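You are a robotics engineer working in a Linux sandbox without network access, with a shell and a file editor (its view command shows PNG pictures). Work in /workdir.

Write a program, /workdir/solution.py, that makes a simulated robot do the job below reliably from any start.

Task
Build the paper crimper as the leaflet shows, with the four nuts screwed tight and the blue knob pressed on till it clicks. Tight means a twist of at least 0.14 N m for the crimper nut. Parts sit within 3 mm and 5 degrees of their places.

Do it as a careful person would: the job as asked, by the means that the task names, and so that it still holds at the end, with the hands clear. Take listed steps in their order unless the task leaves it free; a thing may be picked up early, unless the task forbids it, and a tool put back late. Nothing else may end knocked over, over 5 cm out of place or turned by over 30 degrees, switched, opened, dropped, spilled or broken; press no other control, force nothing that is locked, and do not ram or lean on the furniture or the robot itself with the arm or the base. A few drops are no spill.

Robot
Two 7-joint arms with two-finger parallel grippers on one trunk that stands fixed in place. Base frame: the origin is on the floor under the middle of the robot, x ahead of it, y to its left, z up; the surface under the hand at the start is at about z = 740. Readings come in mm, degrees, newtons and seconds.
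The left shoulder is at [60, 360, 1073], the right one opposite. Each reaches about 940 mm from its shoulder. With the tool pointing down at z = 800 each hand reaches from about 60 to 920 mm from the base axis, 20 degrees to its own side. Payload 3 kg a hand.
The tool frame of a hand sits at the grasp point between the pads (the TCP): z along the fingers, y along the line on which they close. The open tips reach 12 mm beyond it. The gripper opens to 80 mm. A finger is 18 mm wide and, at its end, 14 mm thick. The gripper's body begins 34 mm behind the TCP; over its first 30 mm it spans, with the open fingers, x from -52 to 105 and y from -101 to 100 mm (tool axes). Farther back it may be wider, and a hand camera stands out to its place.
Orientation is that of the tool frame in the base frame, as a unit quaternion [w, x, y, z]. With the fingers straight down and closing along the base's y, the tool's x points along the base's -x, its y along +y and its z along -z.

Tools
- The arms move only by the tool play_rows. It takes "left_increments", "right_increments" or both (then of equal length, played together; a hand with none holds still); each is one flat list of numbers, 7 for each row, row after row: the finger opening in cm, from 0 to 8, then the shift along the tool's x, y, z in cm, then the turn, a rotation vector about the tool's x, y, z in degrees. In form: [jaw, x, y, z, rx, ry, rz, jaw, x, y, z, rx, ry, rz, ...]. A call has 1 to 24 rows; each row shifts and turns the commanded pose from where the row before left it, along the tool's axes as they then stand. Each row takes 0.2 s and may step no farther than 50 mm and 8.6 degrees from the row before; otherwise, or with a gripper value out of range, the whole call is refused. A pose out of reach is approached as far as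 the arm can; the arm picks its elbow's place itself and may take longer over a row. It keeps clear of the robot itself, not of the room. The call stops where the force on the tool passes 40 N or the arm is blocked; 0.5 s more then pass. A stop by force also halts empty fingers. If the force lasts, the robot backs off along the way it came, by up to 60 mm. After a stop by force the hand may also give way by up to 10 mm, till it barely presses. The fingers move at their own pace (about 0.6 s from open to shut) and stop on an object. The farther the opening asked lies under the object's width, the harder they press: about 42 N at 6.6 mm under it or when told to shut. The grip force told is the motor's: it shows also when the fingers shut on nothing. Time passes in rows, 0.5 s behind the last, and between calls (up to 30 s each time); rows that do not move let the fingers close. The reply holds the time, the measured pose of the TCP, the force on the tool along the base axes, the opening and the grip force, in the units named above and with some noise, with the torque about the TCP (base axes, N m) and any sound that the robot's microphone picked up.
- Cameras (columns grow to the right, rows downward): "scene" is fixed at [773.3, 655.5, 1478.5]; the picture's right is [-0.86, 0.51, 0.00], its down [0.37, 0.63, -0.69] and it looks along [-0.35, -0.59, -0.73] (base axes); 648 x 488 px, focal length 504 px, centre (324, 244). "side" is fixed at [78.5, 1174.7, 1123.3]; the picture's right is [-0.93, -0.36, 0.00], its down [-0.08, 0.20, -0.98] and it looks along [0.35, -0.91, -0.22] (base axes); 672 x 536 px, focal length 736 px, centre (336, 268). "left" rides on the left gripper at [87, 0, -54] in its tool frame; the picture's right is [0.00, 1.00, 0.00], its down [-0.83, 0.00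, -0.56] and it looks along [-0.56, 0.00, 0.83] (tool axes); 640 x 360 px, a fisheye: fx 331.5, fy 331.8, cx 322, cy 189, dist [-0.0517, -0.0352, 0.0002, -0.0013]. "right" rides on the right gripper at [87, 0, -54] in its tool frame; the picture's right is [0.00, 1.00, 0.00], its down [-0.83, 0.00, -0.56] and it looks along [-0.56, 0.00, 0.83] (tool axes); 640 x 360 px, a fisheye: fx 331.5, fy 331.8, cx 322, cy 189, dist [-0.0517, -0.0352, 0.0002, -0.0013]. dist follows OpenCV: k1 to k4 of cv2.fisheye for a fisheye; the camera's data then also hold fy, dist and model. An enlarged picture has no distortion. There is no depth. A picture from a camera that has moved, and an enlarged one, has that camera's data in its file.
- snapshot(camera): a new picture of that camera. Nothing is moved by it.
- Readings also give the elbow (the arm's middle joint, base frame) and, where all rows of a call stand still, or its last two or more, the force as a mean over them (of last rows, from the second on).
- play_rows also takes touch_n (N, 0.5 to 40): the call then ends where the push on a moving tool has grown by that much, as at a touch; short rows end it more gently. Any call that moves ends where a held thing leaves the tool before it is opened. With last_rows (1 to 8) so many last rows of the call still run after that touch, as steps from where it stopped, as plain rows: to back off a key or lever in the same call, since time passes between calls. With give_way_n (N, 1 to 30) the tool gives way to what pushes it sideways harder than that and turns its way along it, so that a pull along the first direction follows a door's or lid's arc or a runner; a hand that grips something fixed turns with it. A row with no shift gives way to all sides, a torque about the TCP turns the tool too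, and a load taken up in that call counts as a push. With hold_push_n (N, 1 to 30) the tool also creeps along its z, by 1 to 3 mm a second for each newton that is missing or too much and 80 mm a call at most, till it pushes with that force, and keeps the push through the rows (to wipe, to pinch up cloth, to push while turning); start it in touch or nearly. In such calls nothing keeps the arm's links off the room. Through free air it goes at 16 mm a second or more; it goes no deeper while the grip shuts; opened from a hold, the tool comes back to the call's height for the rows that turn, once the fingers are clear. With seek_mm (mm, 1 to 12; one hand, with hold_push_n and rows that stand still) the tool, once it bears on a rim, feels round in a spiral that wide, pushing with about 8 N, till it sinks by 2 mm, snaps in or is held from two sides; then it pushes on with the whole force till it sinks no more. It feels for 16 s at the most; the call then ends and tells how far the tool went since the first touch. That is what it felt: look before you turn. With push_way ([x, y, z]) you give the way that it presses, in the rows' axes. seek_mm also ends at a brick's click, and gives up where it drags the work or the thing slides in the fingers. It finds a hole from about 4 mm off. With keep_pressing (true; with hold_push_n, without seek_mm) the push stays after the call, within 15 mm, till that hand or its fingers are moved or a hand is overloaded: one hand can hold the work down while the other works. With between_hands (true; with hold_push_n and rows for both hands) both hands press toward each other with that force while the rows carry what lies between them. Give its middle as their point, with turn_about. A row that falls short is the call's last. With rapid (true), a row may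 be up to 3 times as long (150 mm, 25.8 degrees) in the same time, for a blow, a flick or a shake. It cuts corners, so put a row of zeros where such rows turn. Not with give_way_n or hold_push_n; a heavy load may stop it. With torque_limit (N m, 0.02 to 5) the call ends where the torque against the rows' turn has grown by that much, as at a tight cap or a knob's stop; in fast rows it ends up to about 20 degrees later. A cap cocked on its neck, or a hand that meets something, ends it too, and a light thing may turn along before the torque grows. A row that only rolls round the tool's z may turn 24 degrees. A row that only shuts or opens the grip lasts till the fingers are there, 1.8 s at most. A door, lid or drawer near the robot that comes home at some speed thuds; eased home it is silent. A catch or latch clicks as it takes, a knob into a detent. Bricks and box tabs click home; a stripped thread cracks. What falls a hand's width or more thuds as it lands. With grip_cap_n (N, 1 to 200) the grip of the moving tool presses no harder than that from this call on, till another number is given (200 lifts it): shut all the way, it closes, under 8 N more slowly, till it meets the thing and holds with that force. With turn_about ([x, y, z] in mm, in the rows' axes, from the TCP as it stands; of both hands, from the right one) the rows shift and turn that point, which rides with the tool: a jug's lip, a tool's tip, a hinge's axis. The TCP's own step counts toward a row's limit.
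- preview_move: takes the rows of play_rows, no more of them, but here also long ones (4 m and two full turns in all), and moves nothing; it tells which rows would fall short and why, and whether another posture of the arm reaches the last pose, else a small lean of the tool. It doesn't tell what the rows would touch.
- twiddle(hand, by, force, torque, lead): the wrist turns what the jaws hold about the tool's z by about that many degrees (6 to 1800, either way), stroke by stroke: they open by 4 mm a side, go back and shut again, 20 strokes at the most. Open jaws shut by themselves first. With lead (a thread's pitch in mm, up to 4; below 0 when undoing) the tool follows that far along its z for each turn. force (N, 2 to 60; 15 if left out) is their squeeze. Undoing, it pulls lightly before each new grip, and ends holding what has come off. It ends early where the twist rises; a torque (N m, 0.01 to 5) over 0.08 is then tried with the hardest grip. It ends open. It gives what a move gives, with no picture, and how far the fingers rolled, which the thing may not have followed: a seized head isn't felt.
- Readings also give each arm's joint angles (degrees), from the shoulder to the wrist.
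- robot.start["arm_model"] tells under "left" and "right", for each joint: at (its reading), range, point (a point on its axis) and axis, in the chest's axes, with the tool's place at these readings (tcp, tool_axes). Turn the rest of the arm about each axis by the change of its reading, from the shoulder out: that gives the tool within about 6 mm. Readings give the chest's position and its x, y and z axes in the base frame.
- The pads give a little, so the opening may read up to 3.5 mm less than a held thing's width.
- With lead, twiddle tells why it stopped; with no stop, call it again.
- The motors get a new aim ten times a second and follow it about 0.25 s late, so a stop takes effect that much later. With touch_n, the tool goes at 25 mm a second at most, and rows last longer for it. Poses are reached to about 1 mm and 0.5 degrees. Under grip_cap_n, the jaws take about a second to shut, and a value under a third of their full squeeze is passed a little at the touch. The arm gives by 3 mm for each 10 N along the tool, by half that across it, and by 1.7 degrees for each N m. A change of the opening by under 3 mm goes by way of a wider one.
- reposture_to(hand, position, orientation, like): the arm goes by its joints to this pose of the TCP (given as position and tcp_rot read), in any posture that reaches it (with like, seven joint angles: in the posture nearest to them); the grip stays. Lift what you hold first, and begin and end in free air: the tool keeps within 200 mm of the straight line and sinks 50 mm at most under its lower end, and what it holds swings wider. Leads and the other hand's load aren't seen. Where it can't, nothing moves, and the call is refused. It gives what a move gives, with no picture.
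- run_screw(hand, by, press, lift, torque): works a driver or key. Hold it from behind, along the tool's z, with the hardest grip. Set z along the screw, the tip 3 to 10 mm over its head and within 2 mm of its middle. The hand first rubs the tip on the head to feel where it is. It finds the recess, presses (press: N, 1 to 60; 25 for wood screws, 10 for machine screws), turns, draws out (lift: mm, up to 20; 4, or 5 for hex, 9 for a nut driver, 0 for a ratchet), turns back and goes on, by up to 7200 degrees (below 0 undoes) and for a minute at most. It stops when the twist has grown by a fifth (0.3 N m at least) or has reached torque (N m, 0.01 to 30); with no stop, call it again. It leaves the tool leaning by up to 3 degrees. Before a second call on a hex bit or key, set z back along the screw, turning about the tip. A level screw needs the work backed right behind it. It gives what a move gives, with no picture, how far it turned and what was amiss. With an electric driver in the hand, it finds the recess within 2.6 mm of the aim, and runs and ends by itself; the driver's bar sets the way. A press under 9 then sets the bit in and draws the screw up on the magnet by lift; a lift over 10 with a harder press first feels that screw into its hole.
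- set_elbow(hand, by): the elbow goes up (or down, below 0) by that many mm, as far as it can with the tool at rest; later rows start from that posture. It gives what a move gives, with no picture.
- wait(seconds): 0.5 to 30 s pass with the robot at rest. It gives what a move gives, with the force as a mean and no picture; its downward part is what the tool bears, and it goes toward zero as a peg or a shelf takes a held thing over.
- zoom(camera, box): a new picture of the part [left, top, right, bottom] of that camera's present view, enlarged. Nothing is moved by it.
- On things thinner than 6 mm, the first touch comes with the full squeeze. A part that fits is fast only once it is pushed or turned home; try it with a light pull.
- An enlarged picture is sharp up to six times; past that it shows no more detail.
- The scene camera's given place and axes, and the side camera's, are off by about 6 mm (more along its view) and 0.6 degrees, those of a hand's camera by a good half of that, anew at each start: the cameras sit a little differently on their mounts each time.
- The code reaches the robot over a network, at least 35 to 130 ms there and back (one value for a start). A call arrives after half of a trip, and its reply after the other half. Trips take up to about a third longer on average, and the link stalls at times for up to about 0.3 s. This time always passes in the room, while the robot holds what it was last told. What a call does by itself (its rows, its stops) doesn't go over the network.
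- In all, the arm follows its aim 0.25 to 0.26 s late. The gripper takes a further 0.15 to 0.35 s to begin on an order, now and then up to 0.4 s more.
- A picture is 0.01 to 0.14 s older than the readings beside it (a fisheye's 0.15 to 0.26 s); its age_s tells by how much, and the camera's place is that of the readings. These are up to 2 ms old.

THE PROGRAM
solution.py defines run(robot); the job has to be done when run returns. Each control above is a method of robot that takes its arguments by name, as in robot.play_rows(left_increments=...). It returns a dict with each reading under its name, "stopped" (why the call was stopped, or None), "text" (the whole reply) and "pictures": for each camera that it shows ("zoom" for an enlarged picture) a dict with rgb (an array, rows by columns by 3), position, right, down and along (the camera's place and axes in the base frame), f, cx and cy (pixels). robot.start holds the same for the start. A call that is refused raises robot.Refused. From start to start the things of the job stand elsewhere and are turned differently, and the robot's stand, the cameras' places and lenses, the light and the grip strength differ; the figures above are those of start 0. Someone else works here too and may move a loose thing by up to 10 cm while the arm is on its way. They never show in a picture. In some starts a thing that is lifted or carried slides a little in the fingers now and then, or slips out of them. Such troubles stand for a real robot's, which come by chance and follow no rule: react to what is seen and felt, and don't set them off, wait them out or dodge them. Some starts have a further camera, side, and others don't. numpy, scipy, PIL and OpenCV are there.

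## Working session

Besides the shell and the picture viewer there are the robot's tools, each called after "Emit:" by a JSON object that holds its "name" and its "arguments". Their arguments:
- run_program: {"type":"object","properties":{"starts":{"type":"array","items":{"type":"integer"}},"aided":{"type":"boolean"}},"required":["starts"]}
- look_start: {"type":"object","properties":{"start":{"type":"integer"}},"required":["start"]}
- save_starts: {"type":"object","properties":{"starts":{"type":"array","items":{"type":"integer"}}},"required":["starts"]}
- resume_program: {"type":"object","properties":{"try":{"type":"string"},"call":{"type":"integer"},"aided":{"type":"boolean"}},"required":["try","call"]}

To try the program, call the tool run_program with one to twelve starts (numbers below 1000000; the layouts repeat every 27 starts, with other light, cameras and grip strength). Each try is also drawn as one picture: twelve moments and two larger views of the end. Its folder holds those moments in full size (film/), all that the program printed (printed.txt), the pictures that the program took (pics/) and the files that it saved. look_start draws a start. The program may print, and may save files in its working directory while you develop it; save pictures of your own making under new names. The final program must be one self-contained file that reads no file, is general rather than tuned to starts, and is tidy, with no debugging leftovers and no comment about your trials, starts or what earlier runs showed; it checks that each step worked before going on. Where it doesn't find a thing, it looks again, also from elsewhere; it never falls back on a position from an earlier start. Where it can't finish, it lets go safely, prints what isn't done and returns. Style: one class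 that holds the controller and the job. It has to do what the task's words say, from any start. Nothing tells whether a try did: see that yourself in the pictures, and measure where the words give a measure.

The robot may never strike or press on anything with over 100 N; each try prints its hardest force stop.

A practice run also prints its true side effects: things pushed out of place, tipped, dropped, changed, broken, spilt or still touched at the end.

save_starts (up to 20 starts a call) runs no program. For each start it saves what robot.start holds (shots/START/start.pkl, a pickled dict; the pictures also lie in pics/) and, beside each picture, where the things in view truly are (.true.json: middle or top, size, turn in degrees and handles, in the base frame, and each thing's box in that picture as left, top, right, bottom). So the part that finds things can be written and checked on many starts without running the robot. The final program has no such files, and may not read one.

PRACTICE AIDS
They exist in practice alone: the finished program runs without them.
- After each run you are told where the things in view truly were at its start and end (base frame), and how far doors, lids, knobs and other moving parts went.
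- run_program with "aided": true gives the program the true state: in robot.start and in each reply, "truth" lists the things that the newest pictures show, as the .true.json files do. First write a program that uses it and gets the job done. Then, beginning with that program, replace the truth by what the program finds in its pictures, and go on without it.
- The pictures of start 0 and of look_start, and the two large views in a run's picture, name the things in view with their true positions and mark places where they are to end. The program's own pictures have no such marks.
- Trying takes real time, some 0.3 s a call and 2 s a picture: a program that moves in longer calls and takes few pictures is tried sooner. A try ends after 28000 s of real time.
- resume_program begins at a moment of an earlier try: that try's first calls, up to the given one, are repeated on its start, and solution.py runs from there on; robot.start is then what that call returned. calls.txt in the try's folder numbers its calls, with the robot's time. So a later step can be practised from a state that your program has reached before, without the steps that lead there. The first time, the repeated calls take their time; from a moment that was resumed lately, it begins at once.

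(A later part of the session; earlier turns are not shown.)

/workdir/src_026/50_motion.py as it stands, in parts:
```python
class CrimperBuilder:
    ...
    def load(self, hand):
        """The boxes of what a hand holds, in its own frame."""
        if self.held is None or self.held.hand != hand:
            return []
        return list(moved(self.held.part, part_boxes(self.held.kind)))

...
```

Emit:
{"name": "run_program", "arguments": {"starts": [139,140,141,144,145,146,148,151,152,154,155,157], "aided": false}}

```text
start 139: the program ran to its end; ended at 1531 s after 956 calls; force stops 0; side effects: none; picture: runs/026_start139/film.png
truly, at the start (base frame, mm): lower bearing middle [529.0, 121.0, 761.0], turned 95.0 degrees; lower bearing middle [700.0, 218.0, 761.0], turned -34.0 degrees; drive roller middle [438.0, -328.0, 768.0], turned -177.0 degrees; middle bearing middle [442.0, 73.0, 762.0], turned -117.0 degrees; middle bearing middle [605.0, 277.0, 762.0], turned -81.0 degrees; top roller middle [508.0, -315.0, 768.0], turned -179.0 degrees; bearing cap middle [760.0, 309.0, 748.0], turned 101.0 degrees; bearing cap middle [669.0, 6.0, 757.0], turned -155.0 degrees; crimper nut middle [363.0, 125.0, 747.0], turned -67.0 degrees; crimper nut middle [504.0, 64.0, 756.0], turned -62.0 degrees; crimper nut middle [377.0, 5.0, 747.0], turned -14.0 degrees; crimper nut middle [526.0, 281.0, 756.0], turned -8.0 degrees; winding knob middle [627.0, -318.0, 764.0], turned 50.0 degrees; paper crimper leaflet middle [808.0, -80.0, 873.0], turned -90.0 degrees; crimper base middle [548.0, -80.0, 798.0], turned -90.0 degrees; paper crimper board middle [548.0, -80.0, 755.0], turned -90.0 degrees
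truly, at the end (base frame, mm): lower bearing middle [547.0, -142.0, 775.0], turned 90.0 degrees; lower bearing middle [547.0, -18.0, 775.0], turned 90.0 degrees; drive roller middle [548.0, -93.0, 787.0], turned -142.0 degrees; middle bearing middle [548.0, -142.0, 800.0], turned 90.0 degrees; middle bearing middle [548.0, -19.0, 800.0], turned -90.0 degrees; top roller middle [548.0, -81.0, 814.0], turned -164.0 degrees; bearing cap middle [548.0, -142.0, 822.0], turned 90.0 degrees; bearing cap middle [548.0, -19.0, 822.0], turned -90.0 degrees; crimper nut middle [572.0, -143.0, 838.0], turned -132.0 degrees; crimper nut middle [572.0, -19.0, 838.0], turned -107.0 degrees; crimper nut middle [522.0, -143.0, 838.0], turned -4.0 degrees; crimper nut middle [522.0, -19.0, 838.0], turned -42.0 degrees; winding knob middle [548.0, -182.0, 787.0], turned 180.0 degrees
The paper crimper is built.

start 140: the program ran to its end; ended at 1511 s after 896 calls; force stops 0; side effects: none; picture: runs/026_start140/film.png
truly, at the start (base frame, mm): lower bearing middle [375.0, 308.0, 752.0], turned -28.0 degrees; lower bearing middle [594.0, 326.0, 748.0], turned 106.0 degrees; drive roller middle [438.0, -328.0, 768.0], turned -178.0 degrees; middle bearing middle [408.0, 7.0, 762.0], turned 148.0 degrees; middle bearing middle [591.0, 141.0, 762.0], turned -51.0 degrees; top roller middle [508.0, -315.0, 768.0], turned -179.0 degrees; bearing cap middle [556.0, 55.0, 757.0], turned 111.0 degrees; bearing cap middle [495.0, 358.0, 748.0], turned 53.0 degrees; crimper nut middle [509.0, 193.0, 756.0], turned 101.0 degrees; crimper nut middle [689.0, 272.0, 756.0], turned 164.0 degrees; crimper nut middle [452.0, 219.0, 756.0], turned 75.0 degrees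; crimper nut middle [673.0, 175.0, 756.0], turned 96.0 degrees; winding knob middle [432.0, -175.0, 764.0], turned -49.0 degrees; crimper base middle [548.0, -80.0, 798.0], turned -90.0 degrees; paper crimper board middle [548.0, -80.0, 755.0], turned -90.0 degrees; paper crimper leaflet middle [815.0, -41.0, 873.0], turned -90.0 degrees
truly, at the end (base frame, mm): lower bearing middle [547.0, -141.0, 775.0], turned -90.0 degrees; lower bearing middle [548.0, -17.0, 775.0], turned -90.0 degrees; drive roller middle [548.0, -91.0, 787.0], turned -14.0 degrees; middle bearing middle [548.0, -142.0, 800.0], turned 90.0 degrees; middle bearing middle [548.0, -17.0, 800.0], turned 90.0 degrees; top roller middle [548.0, -80.0, 814.0], turned -149.0 degrees; bearing cap middle [547.0, -18.0, 822.0], turned 90.0 degrees; bearing cap middle [548.0, -142.0, 822.0], turned 90.0 degrees; crimper nut middle [522.0, -142.0, 838.0], turned 81.0 degrees; crimper nut middle [572.0, -142.0, 838.0], turned 132.0 degrees; crimper nut middle [522.0, -18.0, 838.0], turned 21.0 degrees; crimper nut middle [572.0, -18.0, 838.0], turned 68.0 degrees; winding knob middle [548.0, -180.0, 787.0], turned 180.0 degrees
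The paper crimper is built.

start 141: the program ran to its end; ended at 1536 s after 903 calls; force stops 0; side effects: none; picture: runs/026_start141/film.png
truly, at the start (base frame, mm): lower bearing middle [677.0, 200.0, 759.0], turned 49.0 degrees; lower bearing middle [734.0, 12.0, 761.0], turned 10.0 degrees; drive roller middle [488.0, -428.0, 768.0], turned -178.0 degrees; middle bearing middle [566.0, 171.0, 762.0], turned -41.0 degrees; middle bearing middle [501.0, -94.0, 762.0], turned 92.0 degrees; top roller middle [558.0, -415.0, 768.0], turned -179.0 degrees; bearing cap middle [705.0, -73.0, 757.0], turned -104.0 degrees; bearing cap middle [508.0, -10.0, 757.0], turned -90.0 degrees; crimper nut middle [507.0, 170.0, 756.0], turned 14.0 degrees; crimper nut middle [636.0, 84.0, 756.0], turned 116.0 degrees; crimper nut middle [414.0, -109.0, 747.0], turned 102.0 degrees; crimper nut middle [502.0, 234.0, 747.0], turned 51.0 degrees; winding knob middle [485.0, -250.0, 764.0], turned 100.0 degrees; crimper base middle [598.0, -180.0, 798.0], turned -90.0 degrees; paper crimper board middle [598.0, -180.0, 755.0], turned -90.0 degrees; paper crimper leaflet middle [866.0, -217.0, 873.0], turned -90.0 degrees
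truly, at the end (base frame, mm): lower bearing middle [598.0, -117.0, 775.0], turned 90.0 degrees; lower bearing middle [597.0, -242.0, 775.0], turned -90.0 degrees; drive roller middle [598.0, -192.0, 787.0], turned -167.0 degrees; middle bearing middle [598.0, -118.0, 800.0], turned -90.0 degrees; middle bearing middle [598.0, -241.0, 800.0], turned 90.0 degrees; top roller middle [599.0, -180.0, 814.0], turned -178.0 degrees; bearing cap middle [598.0, -118.0, 822.0], turned -90.0 degrees; bearing cap middle [598.0, -241.0, 822.0], turned -90.0 degrees; crimper nut middle [572.0, -241.0, 838.0], turned -88.0 degrees; crimper nut middle [573.0, -117.0, 838.0], turned 55.0 degrees; crimper nut middle [622.0, -241.0, 838.0], turned 142.0 degrees; crimper nut middle [623.0, -117.0, 838.0], turned 53.0 degrees; winding knob middle [598.0, -281.0, 787.0], turned 0.0 degrees; crimper base middle [597.0, -179.0, 798.0], turned -90.0 degrees; paper crimper board middle [598.0, -179.0, 755.0], turned -90.0 degrees
The paper crimper is built.

start 144: the program ran to its end; ended at 1602 s after 938 calls; force stops 0; side effects: none; picture: runs/026_start144/film.png
truly, at the start (base frame, mm): lower bearing middle [465.0, 240.0, 752.0], turned 138.0 degrees; lower bearing middle [380.0, -107.0, 761.0], turned 179.0 degrees; drive roller middle [388.0, -428.0, 768.0], turned -177.0 degrees; middle bearing middle [384.0, -6.0, 762.0], turned -38.0 degrees; middle bearing middle [549.0, 99.0, 762.0], turned -78.0 degrees; top roller middle [458.0, -415.0, 768.0], turned -179.0 degrees; bearing cap middle [490.0, -2.0, 757.0], turned -103.0 degrees; bearing cap middle [394.0, 265.0, 748.0], turned 32.0 degrees; crimper nut middle [627.0, -141.0, 756.0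], turned 150.0 degrees; crimper nut middle [326.0, 230.0, 747.0], turned -15.0 degrees; crimper nut middle [346.0, 141.0, 756.0], turned -88.0 degrees; crimper nut middle [393.0, 114.0, 756.0], turned -144.0 degrees; winding knob middle [511.0, -419.0, 764.0], turned -168.0 degrees; paper crimper leaflet middle [765.0, -210.0, 873.0], turned -92.0 degrees; crimper base middle [498.0, -180.0, 798.0], turned -90.0 degrees; paper crimper board middle [498.0, -180.0, 755.0], turned -90.0 degrees
truly, at the end (base frame, mm): lower bearing middle [496.0, -118.0, 775.0], turned 90.0 degrees; lower bearing middle [496.0, -242.0, 775.0], turned -89.0 degrees; drive roller middle [496.0, -193.0, 787.0], turned -143.0 degrees; middle bearing middle [497.0, -242.0, 800.0], turned -90.0 degrees; middle bearing middle [496.0, -118.0, 800.0], turned -89.0 degrees; top roller middle [497.0, -180.0, 814.0], turned -143.0 degrees; bearing cap middle [497.0, -242.0, 822.0], turned 90.0 degrees; bearing cap middle [496.0, -118.0, 822.0], turned -89.0 degrees; crimper nut middle [520.0, -118.0, 838.0], turned -164.0 degrees; crimper nut middle [521.0, -242.0, 838.0], turned 8.0 degrees; crimper nut middle [470.0, -119.0, 838.0], turned -112.0 degrees; crimper nut middle [471.0, -243.0, 838.0], turned -143.0 degrees; winding knob middle [497.0, -281.0, 787.0], turned 0.0 degrees; crimper base middle [496.0, -180.0, 798.0], turned -90.0 degrees; paper crimper board middle [498.0, -180.0, 755.0], turned -90.0 degrees
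The paper crimper is built.

start 145: the program ran to its end; ended at 1616 s after 1030 calls; force stops 0; side effects: none; picture: runs/026_start145/film.png
truly, at the start (base frame, mm): lower bearing middle [305.0, 282.0, 761.0], turned -43.0 degrees; lower bearing middle [350.0, 393.0, 752.0], turned 85.0 degrees; drive roller middle [338.0, -278.0, 768.0], turned -177.0 degrees; middle bearing middle [631.0, 252.0, 748.0], turned -159.0 degrees; middle bearing middle [504.0, 120.0, 762.0], turned 73.0 degrees; top roller middle [408.0, -265.0, 768.0], turned -179.0 degrees; bearing cap middle [310.0, 29.0, 757.0], turned -32.0 degrees; bearing cap middle [435.0, 360.0, 754.0], turned -140.0 degrees; crimper nut middle [422.0, 95.0, 756.0], turned 90.0 degrees; crimper nut middle [582.0, 371.0, 747.0], turned 51.0 degrees; crimper nut middle [362.0, -80.0, 756.0], turned 165.0 degrees; crimper nut middle [569.0, 17.0, 756.0], turned 157.0 degrees; winding knob middle [570.0, -90.0, 764.0], turned 4.0 degrees; crimper base middle [448.0, -30.0, 798.0], turned -90.0 degrees; paper crimper board middle [448.0, -30.0, 755.0], turned -90.0 degrees; paper crimper leaflet middle [713.0, -62.0, 873.0], turned -89.0 degrees
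truly, at the end (base frame, mm): lower bearing middle [447.0, 32.0, 775.0], turned 90.0 degrees; lower bearing middle [446.0, -92.0, 775.0], turned -90.0 degrees; drive roller middle [446.0, -43.0, 787.0], turned -3.0 degrees; middle bearing middle [446.0, -92.0, 800.0], turned -90.0 degrees; middle bearing middle [447.0, 31.0, 800.0], turned 90.0 degrees; top roller middle [447.0, -30.0, 814.0], turned -179.0 degrees; bearing cap middle [447.0, -91.0, 822.0], turned -90.0 degrees; bearing cap middle [447.0, 31.0, 822.0], turned -90.0 degrees; crimper nut middle [422.0, 32.0, 838.0], turned 102.0 degrees; crimper nut middle [421.0, -92.0, 838.0], turned 20.0 degrees; crimper nut middle [471.0, -92.0, 838.0], turned -128.0 degrees; crimper nut middle [472.0, 32.0, 838.0], turned 23.0 degrees; winding knob middle [446.0, -131.0, 787.0], turned 0.0 degrees
The paper crimper is built.

start 146: the program ran to its end; ended at 1553 s after 982 calls; force stops 0; side effects: none; picture: runs/026_start146/film.png
truly, at the start (base frame, mm): lower bearing middle [277.0, 40.0, 758.0], turned 31.0 degrees; lower bearing middle [370.0, 217.0, 761.0], turned -82.0 degrees; drive roller middle [338.0, -328.0, 768.0], turned -177.0 degrees; middle bearing middle [261.0, -111.0, 753.0], turned 172.0 degrees; middle bearing middle [357.0, -1.0, 762.0], turned 176.0 degrees; top roller middle [408.0, -315.0, 768.0], turned -179.0 degrees; bearing cap middle [304.0, 321.0, 748.0], turned 119.0 degrees; bearing cap middle [429.0, 329.0, 748.0], turned -132.0 degrees; crimper nut middle [579.0, 165.0, 756.0], turned 133.0 degrees; crimper nut middle [480.0, 201.0, 756.0], turned -69.0 degrees; crimper nut middle [531.0, -32.0, 756.0], turned 115.0 degrees; crimper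 nut middle [506.0, 388.0, 747.0], turned -164.0 degrees; winding knob middle [353.0, -202.0, 764.0], turned -162.0 degrees; paper crimper leaflet middle [708.0, -80.0, 873.0], turned -90.0 degrees; crimper base middle [448.0, -80.0, 798.0], turned -90.0 degrees; paper crimper board middle [448.0, -80.0, 755.0], turned -90.0 degrees
truly, at the end (base frame, mm): lower bearing middle [446.0, -16.0, 775.0], turned -90.0 degrees; lower bearing middle [446.0, -141.0, 775.0], turned 90.0 degrees; drive roller middle [446.0, -91.0, 787.0], turned -162.0 degrees; middle bearing middle [446.0, -141.0, 800.0], turned 90.0 degrees; middle bearing middle [446.0, -17.0, 800.0], turned 91.0 degrees; top roller middle [446.0, -78.0, 814.0], turned -17.0 degrees; bearing cap middle [446.0, -17.0, 822.0], turned 91.0 degrees; bearing cap middle [446.0, -141.0, 822.0], turned 90.0 degrees; crimper nut middle [470.0, -17.0, 838.0], turned 97.0 degrees; crimper nut middle [420.0, -17.0, 838.0], turned -102.0 degrees; crimper nut middle [421.0, -141.0, 838.0], turned -174.0 degrees; crimper nut middle [471.0, -141.0, 838.0], turned -171.0 degrees; winding knob middle [446.0, -180.0, 787.0], turned 0.0 degrees
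The paper crimper is built.

start 148: the program ran to its end; ended at 1532 s after 929 calls; force stops 0; side effects: none; picture: runs/026_start148/film.png
truly, at the start (base frame, mm): lower bearing middle [562.0, 357.0, 758.0], turned 24.0 degrees; lower bearing middle [395.0, 156.0, 761.0], turned 21.0 degrees; drive roller middle [338.0, -278.0, 768.0], turned -177.0 degrees; middle bearing middle [310.0, 134.0, 762.0], turned 120.0 degrees; middle bearing middle [447.0, 111.0, 762.0], turned 164.0 degrees; top roller middle [408.0, -265.0, 768.0], turned -179.0 degrees; bearing cap middle [326.0, -136.0, 757.0], turned 50.0 degrees; bearing cap middle [407.0, 384.0, 748.0], turned 127.0 degrees; crimper nut middle [289.0, 195.0, 756.0], turned -71.0 degrees; crimper nut middle [427.0, 225.0, 756.0], turned -5.0 degrees; crimper nut middle [539.0, -127.0, 756.0], turned -41.0 degrees; crimper nut middle [521.0, 97.0, 756.0], turned -89.0 degrees; winding knob middle [553.0, 25.0, 764.0], turned -9.0 degrees; paper crimper leaflet middle [708.0, -30.0, 873.0], turned -90.0 degrees; crimper base middle [448.0, -30.0, 798.0], turned -90.0 degrees; paper crimper board middle [448.0, -30.0, 755.0], turned -90.0 degrees
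truly, at the end (base frame, mm): lower bearing middle [447.0, 32.0, 775.0], turned 90.0 degrees; lower bearing middle [446.0, -92.0, 775.0], turned -90.0 degrees; drive roller middle [447.0, -43.0, 787.0], turned -172.0 degrees; middle bearing middle [446.0, -92.0, 800.0], turned 90.0 degrees; middle bearing middle [447.0, 31.0, 800.0], turned -90.0 degrees; top roller middle [447.0, -31.0, 814.0], turned -178.0 degrees; bearing cap middle [447.0, 31.0, 822.0], turned 90.0 degrees; bearing cap middle [446.0, -92.0, 822.0], turned -91.0 degrees; crimper nut middle [421.0, 32.0, 838.0], turned -96.0 degrees; crimper nut middle [471.0, 32.0, 838.0], turned -94.0 degrees; crimper nut middle [471.0, -92.0, 838.0], turned 31.0 degrees; crimper nut middle [421.0, -92.0, 838.0], turned -96.0 degrees; winding knob middle [446.0, -131.0, 787.0], turned 0.0 degrees
The paper crimper is built.

start 151: the program ran to its end; ended at 1535 s after 952 calls; force stops 0; side effects: none; picture: runs/026_start151/film.png
truly, at the start (base frame, mm): lower bearing middle [347.0, 389.0, 752.0], turned -82.0 degrees; lower bearing middle [598.0, 318.0, 761.0], turned -60.0 degrees; drive roller middle [338.0, -278.0, 768.0], turned -178.0 degrees; middle bearing middle [569.0, -11.0, 762.0], turned 16.0 degrees; middle bearing middle [273.0, 264.0, 753.0], turned -178.0 degrees; top roller middle [408.0, -265.0, 768.0], turned -179.0 degrees; bearing cap middle [428.0, 399.0, 748.0], turned 46.0 degrees; bearing cap middle [455.0, 292.0, 757.0], turned 32.0 degrees; crimper nut middle [475.0, 146.0, 756.0], turned -51.0 degrees; crimper nut middle [305.0, 140.0, 756.0], turned 113.0 degrees; crimper nut middle [368.0, 294.0, 756.0], turned 137.0 degrees; crimper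 nut middle [565.0, 222.0, 756.0], turned 65.0 degrees; winding knob middle [275.0, -290.0, 755.0], turned 142.0 degrees; paper crimper leaflet middle [708.0, -30.0, 873.0], turned -90.0 degrees; crimper base middle [448.0, -30.0, 798.0], turned -90.0 degrees; paper crimper board middle [448.0, -30.0, 755.0], turned -90.0 degrees
truly, at the end (base frame, mm): lower bearing middle [446.0, -90.0, 775.0], turned 89.0 degrees; lower bearing middle [447.0, 33.0, 775.0], turned -90.0 degrees; drive roller middle [446.0, -41.0, 787.0], turned -9.0 degrees; middle bearing middle [447.0, 33.0, 800.0], turned 89.0 degrees; middle bearing middle [446.0, -90.0, 800.0], turned 89.0 degrees; top roller middle [446.0, -29.0, 814.0], turned -179.0 degrees; bearing cap middle [445.0, -90.0, 822.0], turned -91.0 degrees; bearing cap middle [447.0, 32.0, 822.0], turned 89.0 degrees; crimper nut middle [472.0, 33.0, 838.0], turned -117.0 degrees; crimper nut middle [471.0, -91.0, 838.0], turned 37.0 degrees; crimper nut middle [422.0, 33.0, 838.0], turned 127.0 degrees; crimper nut middle [421.0, -91.0, 838.0], turned 15.0 degrees; winding knob middle [446.0, -130.0, 787.0], turned 180.0 degrees
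The paper crimper is built.

start 152: the program ran to its end; ended at 1658 s after 990 calls; force stops 0; side effects: none; picture: runs/026_start152/film.png
truly, at the start (base frame, mm): lower bearing middle [455.0, 67.0, 761.0], turned -57.0 degrees; lower bearing middle [716.0, 366.0, 757.0], turned -164.0 degrees; drive roller middle [488.0, -278.0, 768.0], turned -178.0 degrees; middle bearing middle [756.0, 285.0, 762.0], turned 2.0 degrees; middle bearing middle [449.0, 333.0, 762.0], turned 115.0 degrees; top roller middle [558.0, -265.0, 768.0], turned -179.0 degrees; bearing cap middle [446.0, 210.0, 757.0], turned 164.0 degrees; bearing cap middle [535.0, 148.0, 757.0], turned 98.0 degrees; crimper nut middle [565.0, 85.0, 756.0], turned 46.0 degrees; crimper nut middle [573.0, 260.0, 756.0], turned -178.0 degrees; crimper nut middle [717.0, 192.0, 756.0], turned 154.0 degrees; crimper nut middle [513.0, 33.0, 756.0], turned 6.0 degrees; winding knob middle [701.0, 1.0, 764.0], turned 48.0 degrees; crimper base middle [598.0, -30.0, 798.0], turned -90.0 degrees; paper crimper board middle [598.0, -30.0, 755.0], turned -90.0 degrees
truly, at the end (base frame, mm): lower bearing middle [597.0, -89.0, 775.0], turned -89.0 degrees; lower bearing middle [595.0, 35.0, 775.0], turned -89.0 degrees; drive roller middle [596.0, -39.0, 787.0], turned -178.0 degrees; middle bearing middle [597.0, -89.0, 800.0], turned 91.0 degrees; middle bearing middle [595.0, 35.0, 800.0], turned 91.0 degrees; top roller middle [596.0, -27.0, 814.0], turned -179.0 degrees; bearing cap middle [597.0, -89.0, 822.0], turned -89.0 degrees; bearing cap middle [595.0, 34.0, 822.0], turned 91.0 degrees; crimper nut middle [619.0, 35.0, 838.0], turned 45.0 degrees; crimper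 nut middle [569.0, 34.0, 838.0], turned 141.0 degrees; crimper nut middle [621.0, -89.0, 838.0], turned 70.0 degrees; crimper nut middle [571.0, -90.0, 838.0], turned -38.0 degrees; winding knob middle [598.0, -128.0, 787.0], turned 1.0 degrees
The paper crimper is built.

start 154: the program ran to its end; ended at 1820 s after 1126 calls; force stops 0; side effects: none; picture: runs/026_start154/film.png
truly, at the start (base frame, mm): lower bearing middle [675.0, -26.0, 761.0], turned -151.0 degrees; lower bearing middle [447.0, 210.0, 757.0], turned -130.0 degrees; drive roller middle [438.0, -428.0, 768.0], turned -177.0 degrees; middle bearing middle [720.0, 128.0, 760.0], turned 64.0 degrees; middle bearing middle [383.0, -98.0, 761.0], turned 140.0 degrees; top roller middle [508.0, -415.0, 768.0], turned -179.0 degrees; bearing cap middle [419.0, -186.0, 757.0], turned 164.0 degrees; bearing cap middle [585.0, 166.0, 757.0], turned 144.0 degrees; crimper nut middle [651.0, 114.0, 756.0], turned 85.0 degrees; crimper nut middle [584.0, -70.0, 756.0], turned -134.0 degrees; crimper nut middle [651.0, -146.0, 756.0], turned 60.0 degrees; crimper nut middle [475.0, -265.0, 756.0], turned 97.0 degrees; winding knob middle [657.0, -455.0, 764.0], turned 145.0 degrees; crimper base middle [548.0, -180.0, 798.0], turned -90.0 degrees; yellow baby t-shirt middle [990.0, 178.0, 771.0]; paper crimper board middle [548.0, -180.0, 755.0], turned -90.0 degrees
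truly, at the end (base frame, mm): lower bearing middle [540.0, -300.0, 802.0], turned -92.0 degrees; lower bearing middle [545.0, -178.0, 777.0], turned -92.0 degrees; drive roller middle [542.0, -248.0, 803.0], turned 88.0 degrees; middle bearing middle [545.0, -173.0, 802.0], turned 88.0 degrees; middle bearing middle [540.0, -296.0, 827.0], turned 88.0 degrees; top roller middle [542.0, -234.0, 828.0], turned 88.0 degrees; bearing cap middle [540.0, -292.0, 848.0], turned 88.0 degrees; bearing cap middle [545.0, -170.0, 823.0], turned -92.0 degrees; crimper nut middle [520.0, -166.0, 839.0], turned 98.0 degrees; crimper nut middle [516.0, -287.0, 864.0], turned -163.0 degrees; crimper nut middle [566.0, -289.0, 864.0], turned -25.0 degrees; crimper nut middle [570.0, -167.0, 839.0], turned 11.0 degrees; winding knob middle [540.0, -322.0, 764.0], turned 39.0 degrees; crimper base middle [543.0, -235.0, 812.0], turned -92.0 degrees; paper crimper board middle [548.0, -190.0, 755.0], turned -90.0 degrees
Stopped: the base is not where it was. Not done: knob

start 155: the program ran to its end; ended at 1802 s after 1205 calls; force stops 0; side effects: none; picture: runs/026_start155/film.png
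truly, at the start (base frame, mm): lower bearing middle [326.0, -55.0, 758.0], turned 137.0 degrees; lower bearing middle [566.0, 158.0, 761.0], turned 118.0 degrees; drive roller middle [388.0, -328.0, 768.0], turned -177.0 degrees; middle bearing middle [354.0, 130.0, 762.0], turned -174.0 degrees; middle bearing middle [630.0, 347.0, 753.0], turned 48.0 degrees; top roller middle [458.0, -315.0, 768.0], turned -179.0 degrees; bearing cap middle [394.0, 269.0, 757.0], turned 75.0 degrees; bearing cap middle [322.0, 47.0, 748.0], turned 0.0 degrees; crimper nut middle [392.0, 52.0, 756.0], turned -177.0 degrees; crimper nut middle [404.0, 347.0, 747.0], turned -127.0 degrees; crimper nut middle [621.0, 221.0, 756.0], turned 26.0 degrees; crimper nut middle [351.0, 362.0, 747.0], turned -85.0 degrees; winding knob middle [339.0, -252.0, 764.0], turned -89.0 degrees; paper crimper leaflet middle [758.0, -80.0, 873.0], turned -90.0 degrees; crimper base middle [498.0, -80.0, 798.0], turned -90.0 degrees; paper crimper board middle [498.0, -80.0, 755.0], turned -90.0 degrees
truly, at the end (base frame, mm): lower bearing middle [496.0, -140.0, 775.0], turned 90.0 degrees; lower bearing middle [496.0, -15.0, 775.0], turned -90.0 degrees; drive roller middle [496.0, -90.0, 787.0], turned -5.0 degrees; middle bearing middle [496.0, -140.0, 800.0], turned 90.0 degrees; middle bearing middle [496.0, -16.0, 800.0], turned 90.0 degrees; top roller middle [496.0, -77.0, 814.0], turned -21.0 degrees; bearing cap middle [496.0, -140.0, 822.0], turned -90.0 degrees; bearing cap middle [496.0, -16.0, 822.0], turned -90.0 degrees; crimper nut middle [471.0, -16.0, 838.0], turned 159.0 degrees; crimper nut middle [521.0, -140.0, 838.0], turned -38.0 degrees; crimper nut middle [521.0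, -16.0, 838.0], turned -72.0 degrees; crimper nut middle [471.0, -140.0, 838.0], turned 160.0 degrees; winding knob middle [497.0, -179.0, 787.0], turned 0.0 degrees
The paper crimper is built.

start 157: the program ran to its end; ended at 1679 s after 1052 calls; force stops 0; side effects: none; picture: runs/026_start157/film.png
truly, at the start (base frame, mm): lower bearing middle [410.0, 61.0, 761.0], turned -34.0 degrees; lower bearing middle [499.0, 246.0, 760.0], turned -2.0 degrees; drive roller middle [388.0, -378.0, 768.0], turned -177.0 degrees; middle bearing middle [390.0, -99.0, 762.0], turned -154.0 degrees; middle bearing middle [591.0, 293.0, 753.0], turned 31.0 degrees; top roller middle [458.0, -365.0, 768.0], turned -179.0 degrees; bearing cap middle [652.0, 116.0, 757.0], turned -66.0 degrees; bearing cap middle [584.0, 16.0, 757.0], turned -111.0 degrees; crimper nut middle [456.0, 278.0, 747.0], turned 78.0 degrees; crimper nut middle [357.0, -16.0, 756.0], turned 138.0 degrees; crimper nut middle [612.0, -83.0, 756.0], turned 120.0 degrees; crimper nut middle [340.0, 167.0, 756.0], turned 9.0 degrees; winding knob middle [608.0, -278.0, 764.0], turned -44.0 degrees; crimper base middle [498.0, -130.0, 798.0], turned -90.0 degrees; paper crimper board middle [498.0, -130.0, 755.0], turned -90.0 degrees; paper crimper leaflet middle [758.0, -130.0, 873.0], turned -90.0 degrees
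truly, at the end (base frame, mm): lower bearing middle [497.0, -191.0, 775.0], turned -91.0 degrees; lower bearing middle [498.0, -66.0, 775.0], turned -91.0 degrees; drive roller middle [498.0, -142.0, 787.0], turned -168.0 degrees; middle bearing middle [497.0, -190.0, 800.0], turned -90.0 degrees; middle bearing middle [498.0, -67.0, 800.0], turned 89.0 degrees; top roller middle [498.0, -129.0, 814.0], turned -179.0 degrees; bearing cap middle [498.0, -67.0, 822.0], turned -91.0 degrees; bearing cap middle [497.0, -190.0, 822.0], turned -90.0 degrees; crimper nut middle [471.0, -190.0, 838.0], turned 67.0 degrees; crimper nut middle [522.0, -67.0, 838.0], turned 121.0 degrees; crimper nut middle [472.0, -66.0, 838.0], turned 65.0 degrees; crimper nut middle [521.0, -191.0, 838.0], turned -13.0 degrees; winding knob middle [497.0, -230.0, 787.0], turned 179.0 degrees; crimper base middle [497.0, -129.0, 798.0], turned -91.0 degrees; paper crimper board middle [498.0, -129.0, 755.0], turned -90.0 degrees
The paper crimper is built.
```

View /workdir/runs/026_start154/film.png

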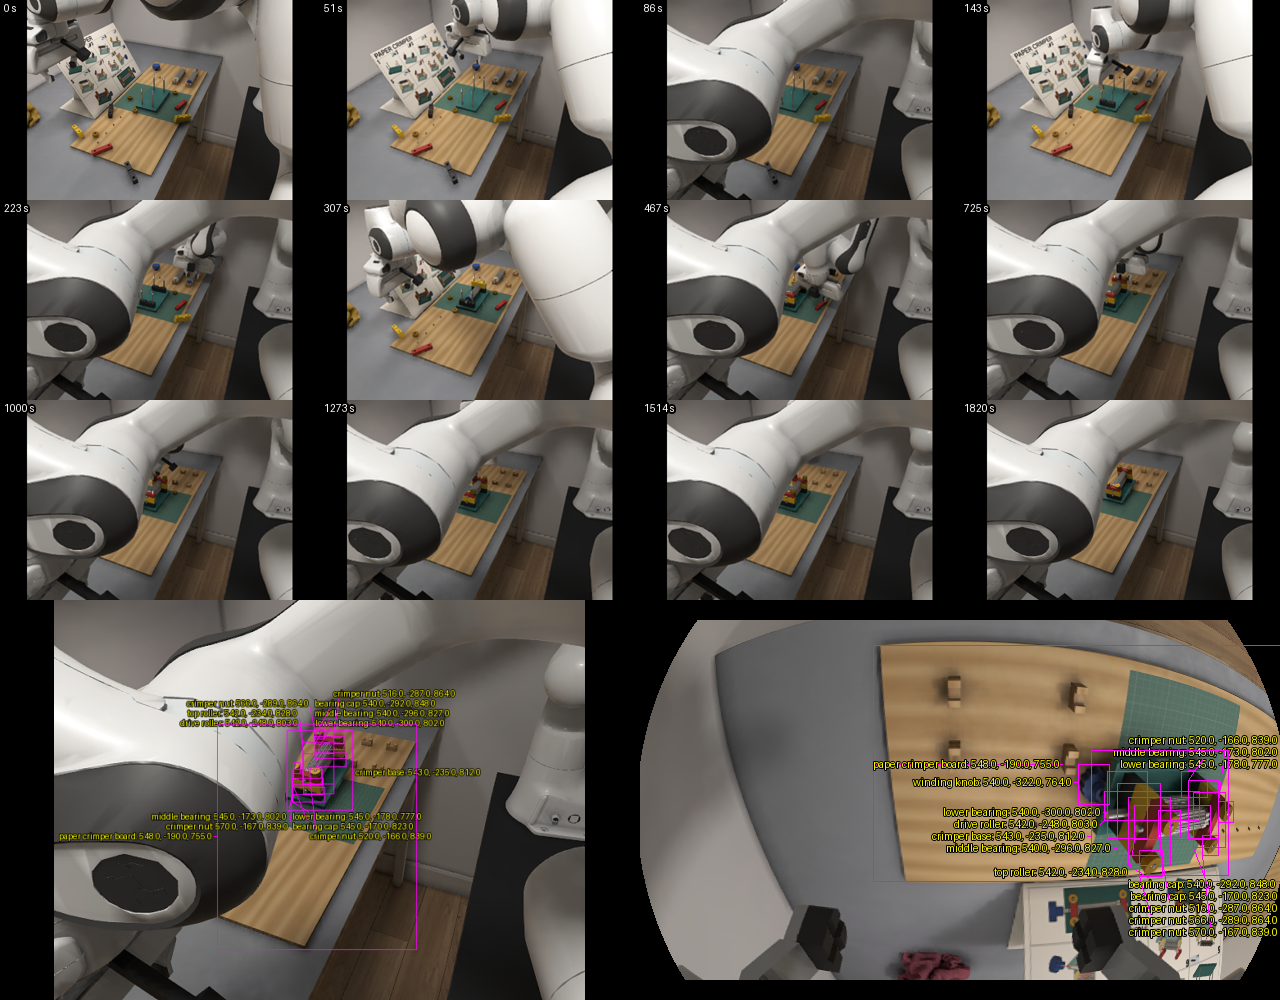

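```bash
cd /workdir; cat t_c.py; ls runs/026_start154; cat runs/026_start154/printed.txt; grep -n -i -e "heard" -e "left the tool" runs/026_start154/calls.txt | cut -c1-260 | tail -40; tail -5 runs/026_start154/calls.txt | cut -c1-400
```

```text
import pickle,sys,numpy as np
np.set_printoptions(precision=1,suppress=True,linewidth=200)
f=open(f'runs/{sys.argv[1]}/calls.pkl','rb'); a,b=int(sys.argv[2]),int(sys.argv[3])
while True:
    try: n,name,k,r=pickle.load(f)
    except EOFError: break
    if a<=n<=b:
        h=[x for x in ('left','right') if x+'_increments' in k or k.get('hand')==x][0]
        print(n,r['t'],name[:4],h[0],np.array(r[h+'_position']),'F',np.array(r[h+'_force']),'gap',r[h+'_finger_gap'],r[h+'_grasp_force'],(r['stopped'] or '')[:150], r['text'].partition('heard')[2][:30])
calls.txt
film
film.png
pics
printed.txt
solution.py
Stopped: the base is not where it was. Not done: knob
1122 1812.7 s play_rows
1123 1812.8 s snapshot
1124 1817.3 s play_rows
1125 1818.7 s reposture_to
1126 1819.5 s play_rows
```

```bash
cd /workdir/runs/026_start154; ls pics | grep png | tail -90 | tr '\n' ' '; echo; awk '$2>1440' calls.txt | awk '{printf "%s:%s:%s ", $1,$2,substr($4,1,4)}' | fold -w 220; cat ../../mont.py
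```

```text
478_right.png 479_zoom.png 488_zoom.png 500_zoom.png 501_zoom.png 511_zoom.png 512_zoom.png 518_right.png 519_zoom.png 523_right.png 524_zoom.png 532_zoom.png 543_zoom.png 544_zoom.png 545_zoom.png 546_zoom.png 547_zoom.png 560_zoom.png 561_zoom.png 572_zoom.png 573_zoom.png 587_zoom.png 588_zoom.png 599_zoom.png 600_zoom.png 615_right.png 616_zoom.png 619_right.png 620_zoom.png 631_zoom.png 641_zoom.png 642_zoom.png 651_zoom.png 652_zoom.png 664_zoom.png 665_zoom.png 679_zoom.png 680_zoom.png 694_zoom.png 695_zoom.png 705_zoom.png 706_zoom.png 727_left.png 728_zoom.png 731_left.png 732_zoom.png 740_zoom.png 750_zoom.png 751_zoom.png 765_zoom.png 766_zoom.png 779_zoom.png 780_zoom.png 794_zoom.png 795_zoom.png 817_right.png 818_zoom.png 822_right.png 823_zoom.png 832_zoom.png 844_right.png 845_zoom.png 857_zoom.png 858_right.png 859_zoom.png 871_zoom.png 872_zoom.png 884_zoom.png 885_zoom.png 895_zoom.png 896_zoom.png 913_right.png 914_zoom.png 918_right.png 919_zoom.png 928_zoom.png 940_zoom.png 941_zoom.png 957_zoom.png 958_zoom.png 965_zoom.png 966_zoom.png 969_zoom.png 970_zoom.png 975_right.png 978_right.png 984_left.png 988_left.png 992_left.png 995_left.png 
820:1440.5:play 821:1441.9:repo 822:1444.0:play 823:1444.8:play 824:1445.7:play 825:1445.8:zoom 826:1446.0:zoom 827:1446.9:play 828:1448.7:play 829:1449.7:play 830:1450.7:play 831:1477.1:twid 832:1479.5:play 833:1480.3:p
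lay 834:1481.1:play 835:1482.0:play 836:1482.1:zoom 837:1482.3:zoom 838:1483.2:play 839:1485.0:play 840:1486.2:play 841:1487.2:play 842:1488.8:play 843:1489.8:play 844:1490.9:play 845:1491.9:play 846:1492.9:play 847:1493
.9:play 848:1494.9:play 849:1497.0:play 850:1498.0:play 851:1498.1:prev 852:1500.4:play 853:1501.2:play 854:1501.3:snap 855:1501.5:zoom 856:1502.8:play 857:1503.6:play 858:1504.4:play 859:1504.5:snap 860:1504.7:zoom 861:
1507.7:prev 862:1507.8:prev 863:1509.0:play 864:1511.2:play 865:1513.2:play 866:1514.5:repo 867:1515.3:play 868:1515.4:zoom 869:1517.0:play 870:1518.8:play 871:1520.3:play 872:1521.7:play 873:1522.7:play 874:1523.5:play 
875:1525.8:play 876:1528.2:play 877:1530.7:play 878:1531.5:play 879:1532.3:play 880:1532.4:zoom 881:1532.6:zoom 882:1535.7:play 883:1537.9:play 884:1539.5:play 885:1542.8:play 886:1548.0:play 887:1549.0:play 888:1549.8:p
lay 889:1550.6:play 890:1552.7:play 891:1554.9:play 892:1557.5:play 893:1558.7:play 894:1559.7:play 895:1561.2:play 896:1562.0:play 897:1562.2:zoom 898:1562.4:zoom 899:1564.9:play 900:1567.1:play 901:1569.6:play 902:1571
.8:play 903:1572.6:play 904:1573.5:play 905:1573.6:zoom 906:1573.8:zoom 907:1575.9:play 908:1576.8:play 909:1576.9:zoom 910:1577.1:zoom 911:1578.4:play 912:1580.6:play 913:1581.6:play 914:1582.4:play 915:1582.6:snap 916:
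1584.2:play 917:1585.0:play 918:1585.1:snap 919:1587.5:play 920:1588.4:play 921:1589.6:repo 922:1591.3:play 923:1592.2:play 924:1592.3:snap 925:1594.1:play 926:1594.9:play 927:1595.0:snap 928:1597.3:play 929:1598.6:repo 
930:1599.4:play 931:1599.5:snap 932:1601.0:play 933:1601.9:play 934:1602.0:snap 935:1605.9:play 936:1607.3:repo 937:1608.1:play 938:1609.5:play 939:1610.4:play 940:1611.2:play 941:1611.3:snap 942:1612.8:play 943:1613.6:p
lay 944:1613.7:snap 945:1615.2:play 946:1618.0:play 947:1619.6:play 948:1620.4:play 949:1620.5:snap 950:1621.9:play 951:1622.8:play 952:1623.6:play 953:1623.7:snap 954:1626.7:play 955:1628.4:repo 956:1630.0:play 957:1630
.8:play 958:1630.9:snap 959:1632.7:play 960:1633.5:play 961:1634.3:play 962:1634.4:snap 963:1638.2:play 964:1640.2:play 965:1641.8:repo 966:1644.4:play 967:1646.0:play 968:1646.8:play 969:1646.9:snap 970:1648.4:play 971:
1649.2:play 972:1649.3:snap 973:1651.2:play 974:1652.6:play 975:1653.4:play 976:1654.2:play 977:1654.3:snap 978:1656.0:play 979:1656.8:play 980:1656.9:snap 981:1659.9:play 982:1662.5:repo 983:1663.3:play 984:1663.4:snap 
985:1665.2:play 986:1666.0:play 987:1666.8:play 988:1667.0:snap 989:1670.7:play 990:1672.2:repo 991:1673.4:play 992:1676.3:play 993:1678.5:repo 994:1679.3:play 995:1679.4:snap 996:1681.1:play 997:1681.9:play 998:1682.0:s
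nap 999:1684.3:play 1000:1685.7:repo 1001:1686.5:play 1002:1688.3:play 1003:1689.8:play 1004:1690.6:play 1005:1690.8:snap 1006:1692.2:play 1007:1693.0:play 1008:1693.1:snap 1009:1695.4:play 1010:1696.8:repo 1011:1697.6:p
lay 1012:1698.4:play 1013:1699.2:play 1014:1699.3:snap 1015:1701.0:play 1016:1701.9:play 1017:1702.7:play 1018:1702.8:snap 1019:1706.3:play 1020:1706.4:zoom 1021:1706.7:zoom 1022:1709.0:play 1023:1710.4:repo 1024:1711.2:
play 1025:1713.3:play 1026:1714.1:play 1027:1714.9:play 1028:1715.0:zoom 1029:1715.2:zoom 1030:1717.3:play 1031:1718.2:play 1032:1718.3:zoom 1033:1718.5:zoom 1034:1720.8:play 1035:1721.6:play 1036:1722.4:play 1037:1722.5
:snap 1038:1724.2:play 1039:1725.0:play 1040:1725.8:play 1041:1725.9:snap 1042:1727.4:play 1043:1729.4:play 1044:1730.2:play 1045:1731.0:play 1046:1731.2:snap 1047:1732.8:play 1048:1733.6:play 1049:1734.4:play 1050:1734.
6:snap 1051:1736.8:play 1052:1738.6:repo 1053:1739.4:play 1054:1739.5:snap 1055:1741.2:play 1056:1742.0:play 1057:1742.1:snap 1058:1745.9:play 1059:1747.7:play 1060:1749.4:repo 1061:1751.2:play 1062:1752.0:play 1063:1752
.9:play 1064:1753.0:snap 1065:1754.4:play 1066:1755.3:play 1067:1756.1:play 1068:1756.2:snap 1069:1758.0:play 1070:1759.5:play 1071:1760.3:play 1072:1761.1:play 1073:1761.2:snap 1074:1762.7:play 1075:1763.5:play 1076:176
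3.6:snap 1077:1765.8:play 1078:1767.6:repo 1079:1768.5:play 1080:1768.6:snap 1081:1770.0:play 1082:1770.8:play 1083:1771.0:snap 1084:1774.6:play 1085:1774.7:zoom 1086:1774.9:zoom 1087:1777.2:play 1088:1778.6:repo 1089:17
80.1:play 1090:1782.1:play 1091:1782.9:play 1092:1783.0:zoom 1093:1783.2:zoom 1094:1785.4:play 1095:1786.2:play 1096:1786.3:zoom 1097:1786.5:zoom 1098:1789.0:play 1099:1790.3:repo 1100:1791.1:play 1101:1792.0:play 1102:1
792.1:snap 1103:1793.7:play 1104:1794.5:play 1105:1795.3:play 1106:1795.5:snap 1107:1797.8:play 1108:1799.2:repo 1109:1800.0:play 1110:1801.2:play 1111:1802.0:play 1112:1802.2:snap 1113:1803.9:play 1114:1804.7:play 1115:
1805.5:play 1116:1805.7:snap 1117:1807.9:play 1118:1809.3:repo 1119:1810.1:play 1120:1810.2:snap 1121:1811.9:play 1122:1812.7:play 1123:1812.8:snap 1124:1817.3:play 1125:1818.7:repo 1126:1819.5:play import sys,cv2,numpy as np
def mont(files,cols,out,scale=1):
    ims=[cv2.imread(f) if isinstance(f,str) else f for f in files]
    ims=[i for i in ims if i is not None]
    if scale!=1: ims=[cv2.resize(i,None,fx=scale,fy=scale,interpolation=cv2.INTER_AREA if scale<1 else cv2.INTER_CUBIC) for i in ims]
    h=max(i.shape[0] for i in ims);w=max(i.shape[1] for i in ims)
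    rows=(len(ims)+cols-1)//cols
    M=np.zeros((rows*h,cols*w,3),np.uint8)
    for k,i in enumerate(ims):
        M[k//cols*h:k//cols*h+i.shape[0],k%cols*w:k%cols*w+i.shape[1]]=i
    cv2.imwrite(out,M)
if __name__=='__main__':
    mont(sys.argv[4:],int(sys.argv[2]),sys.argv[1],float(sys.argv[3]))
```

```bash
cd /workdir/runs/026_start154/pics; ls | grep png | sort -n | awk -F_ '$1>=913' | tr '\n' ' '; python ../../../mont.py /workdir/v/a154.png 4 0.6 928_zoom.png 940_zoom.png 941_zoom.png 957_zoom.png 958_zoom.png 965_zoom.png 966_zoom.png 969_zoom.png 970_zoom.png 975_right.png 978_right.png 984_left.png; for f in 928_zoom 940_zoom 957_zoom 965_zoom 969_zoom; do python -c "
import json;d=json.load(open('$f.json'));print('$f',d)"; done; ls ../film
```

```text
913_right.png 914_zoom.png 918_right.png 919_zoom.png 928_zoom.png 940_zoom.png 941_zoom.png 957_zoom.png 958_zoom.png 965_zoom.png 966_zoom.png 969_zoom.png 970_zoom.png 975_right.png 978_right.png 984_left.png 988_left.png 992_left.png 995_left.png 1002_right.png 1005_right.png 1010_left.png 1014_left.png 1019_left.png 1023_left.png 1030_right.png 1033_right.png 1038_left.png 1041_left.png 1045_left.png 1049_left.png 1057_right.png 1060_right.png 1067_left.png 1070_left.png 1076_left.png 1080_left.png 1082_zoom.png 1083_zoom.png 1090_zoom.png 1091_zoom.png 1094_zoom.png 1095_zoom.png 1099_right.png 1103_right.png 1108_left.png 1112_left.png 1116_left.png 1119_left.png 1126_right.png 1130_right.png 1135_left.png 1138_left.png 1143_left.png 1146_left.png 1148_zoom.png 1149_zoom.png 1155_zoom.png 1156_zoom.png 1159_zoom.png 1160_zoom.png 1165_right.png 1169_right.png 1175_left.png 1179_left.png 1183_left.png 1186_left.png 928_zoom {'position': [674.8, -558.8, 817.3], 'right': [-0.9844, -0.1756, -0.0079], 'down': [-0.0552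, 0.2661, 0.9624], 'along': [-0.1669, 0.9478, -0.2716], 'f': 1209.9, 'cx': 328.5, 'cy': 531.4, 'age_s': 0.231}
940_zoom {'position': [542.6, -308.1, 982.4], 'right': [0.9997, -0.0261, 0.002], 'down': [-0.0245, -0.9613, -0.2743], 'along': [0.0091, 0.2742, -0.9616], 'f': 638.1, 'cx': 327.1, 'cy': 473.8, 'age_s': 0.227}
957_zoom {'position': [540.8, -309.2, 984.0], 'right': [0.9994, -0.0348, -0.0004], 'down': [-0.0337, -0.963, -0.2672], 'along': [0.0089, 0.2671, -0.9637], 'f': 649.9, 'cx': 321.3, 'cy': 478.8, 'age_s': 0.233}
965_zoom {'position': [440.9, -220.7, 1012.6], 'right': [-0.3405, 0.9403, 0.0053], 'down': [0.7804, 0.2795, 0.5594], 'along': [0.5244, 0.1946, -0.8289], 'f': 757.5, 'cx': 335.2, 'cy': 435.6, 'age_s': 0.235}
969_zoom {'position': [509.5, -288.2, 1013.6], 'right': [-0.9402, 0.3405, -0.0014], 'down': [0.2812, 0.7789, 0.5606], 'along': [0.192, 0.5267, -0.8281], 'f': 665.7, 'cx': 343.0, 'cy': 439.2, 'age_s': 0.246}
00_0s.png
01_51s.png
02_86s.png
03_143s.png
04_223s.png
05_307s.png
06_467s.png
07_725s.png
08_1000s.png
09_1273s.png
10_1514s.png
11_1820s.png
```

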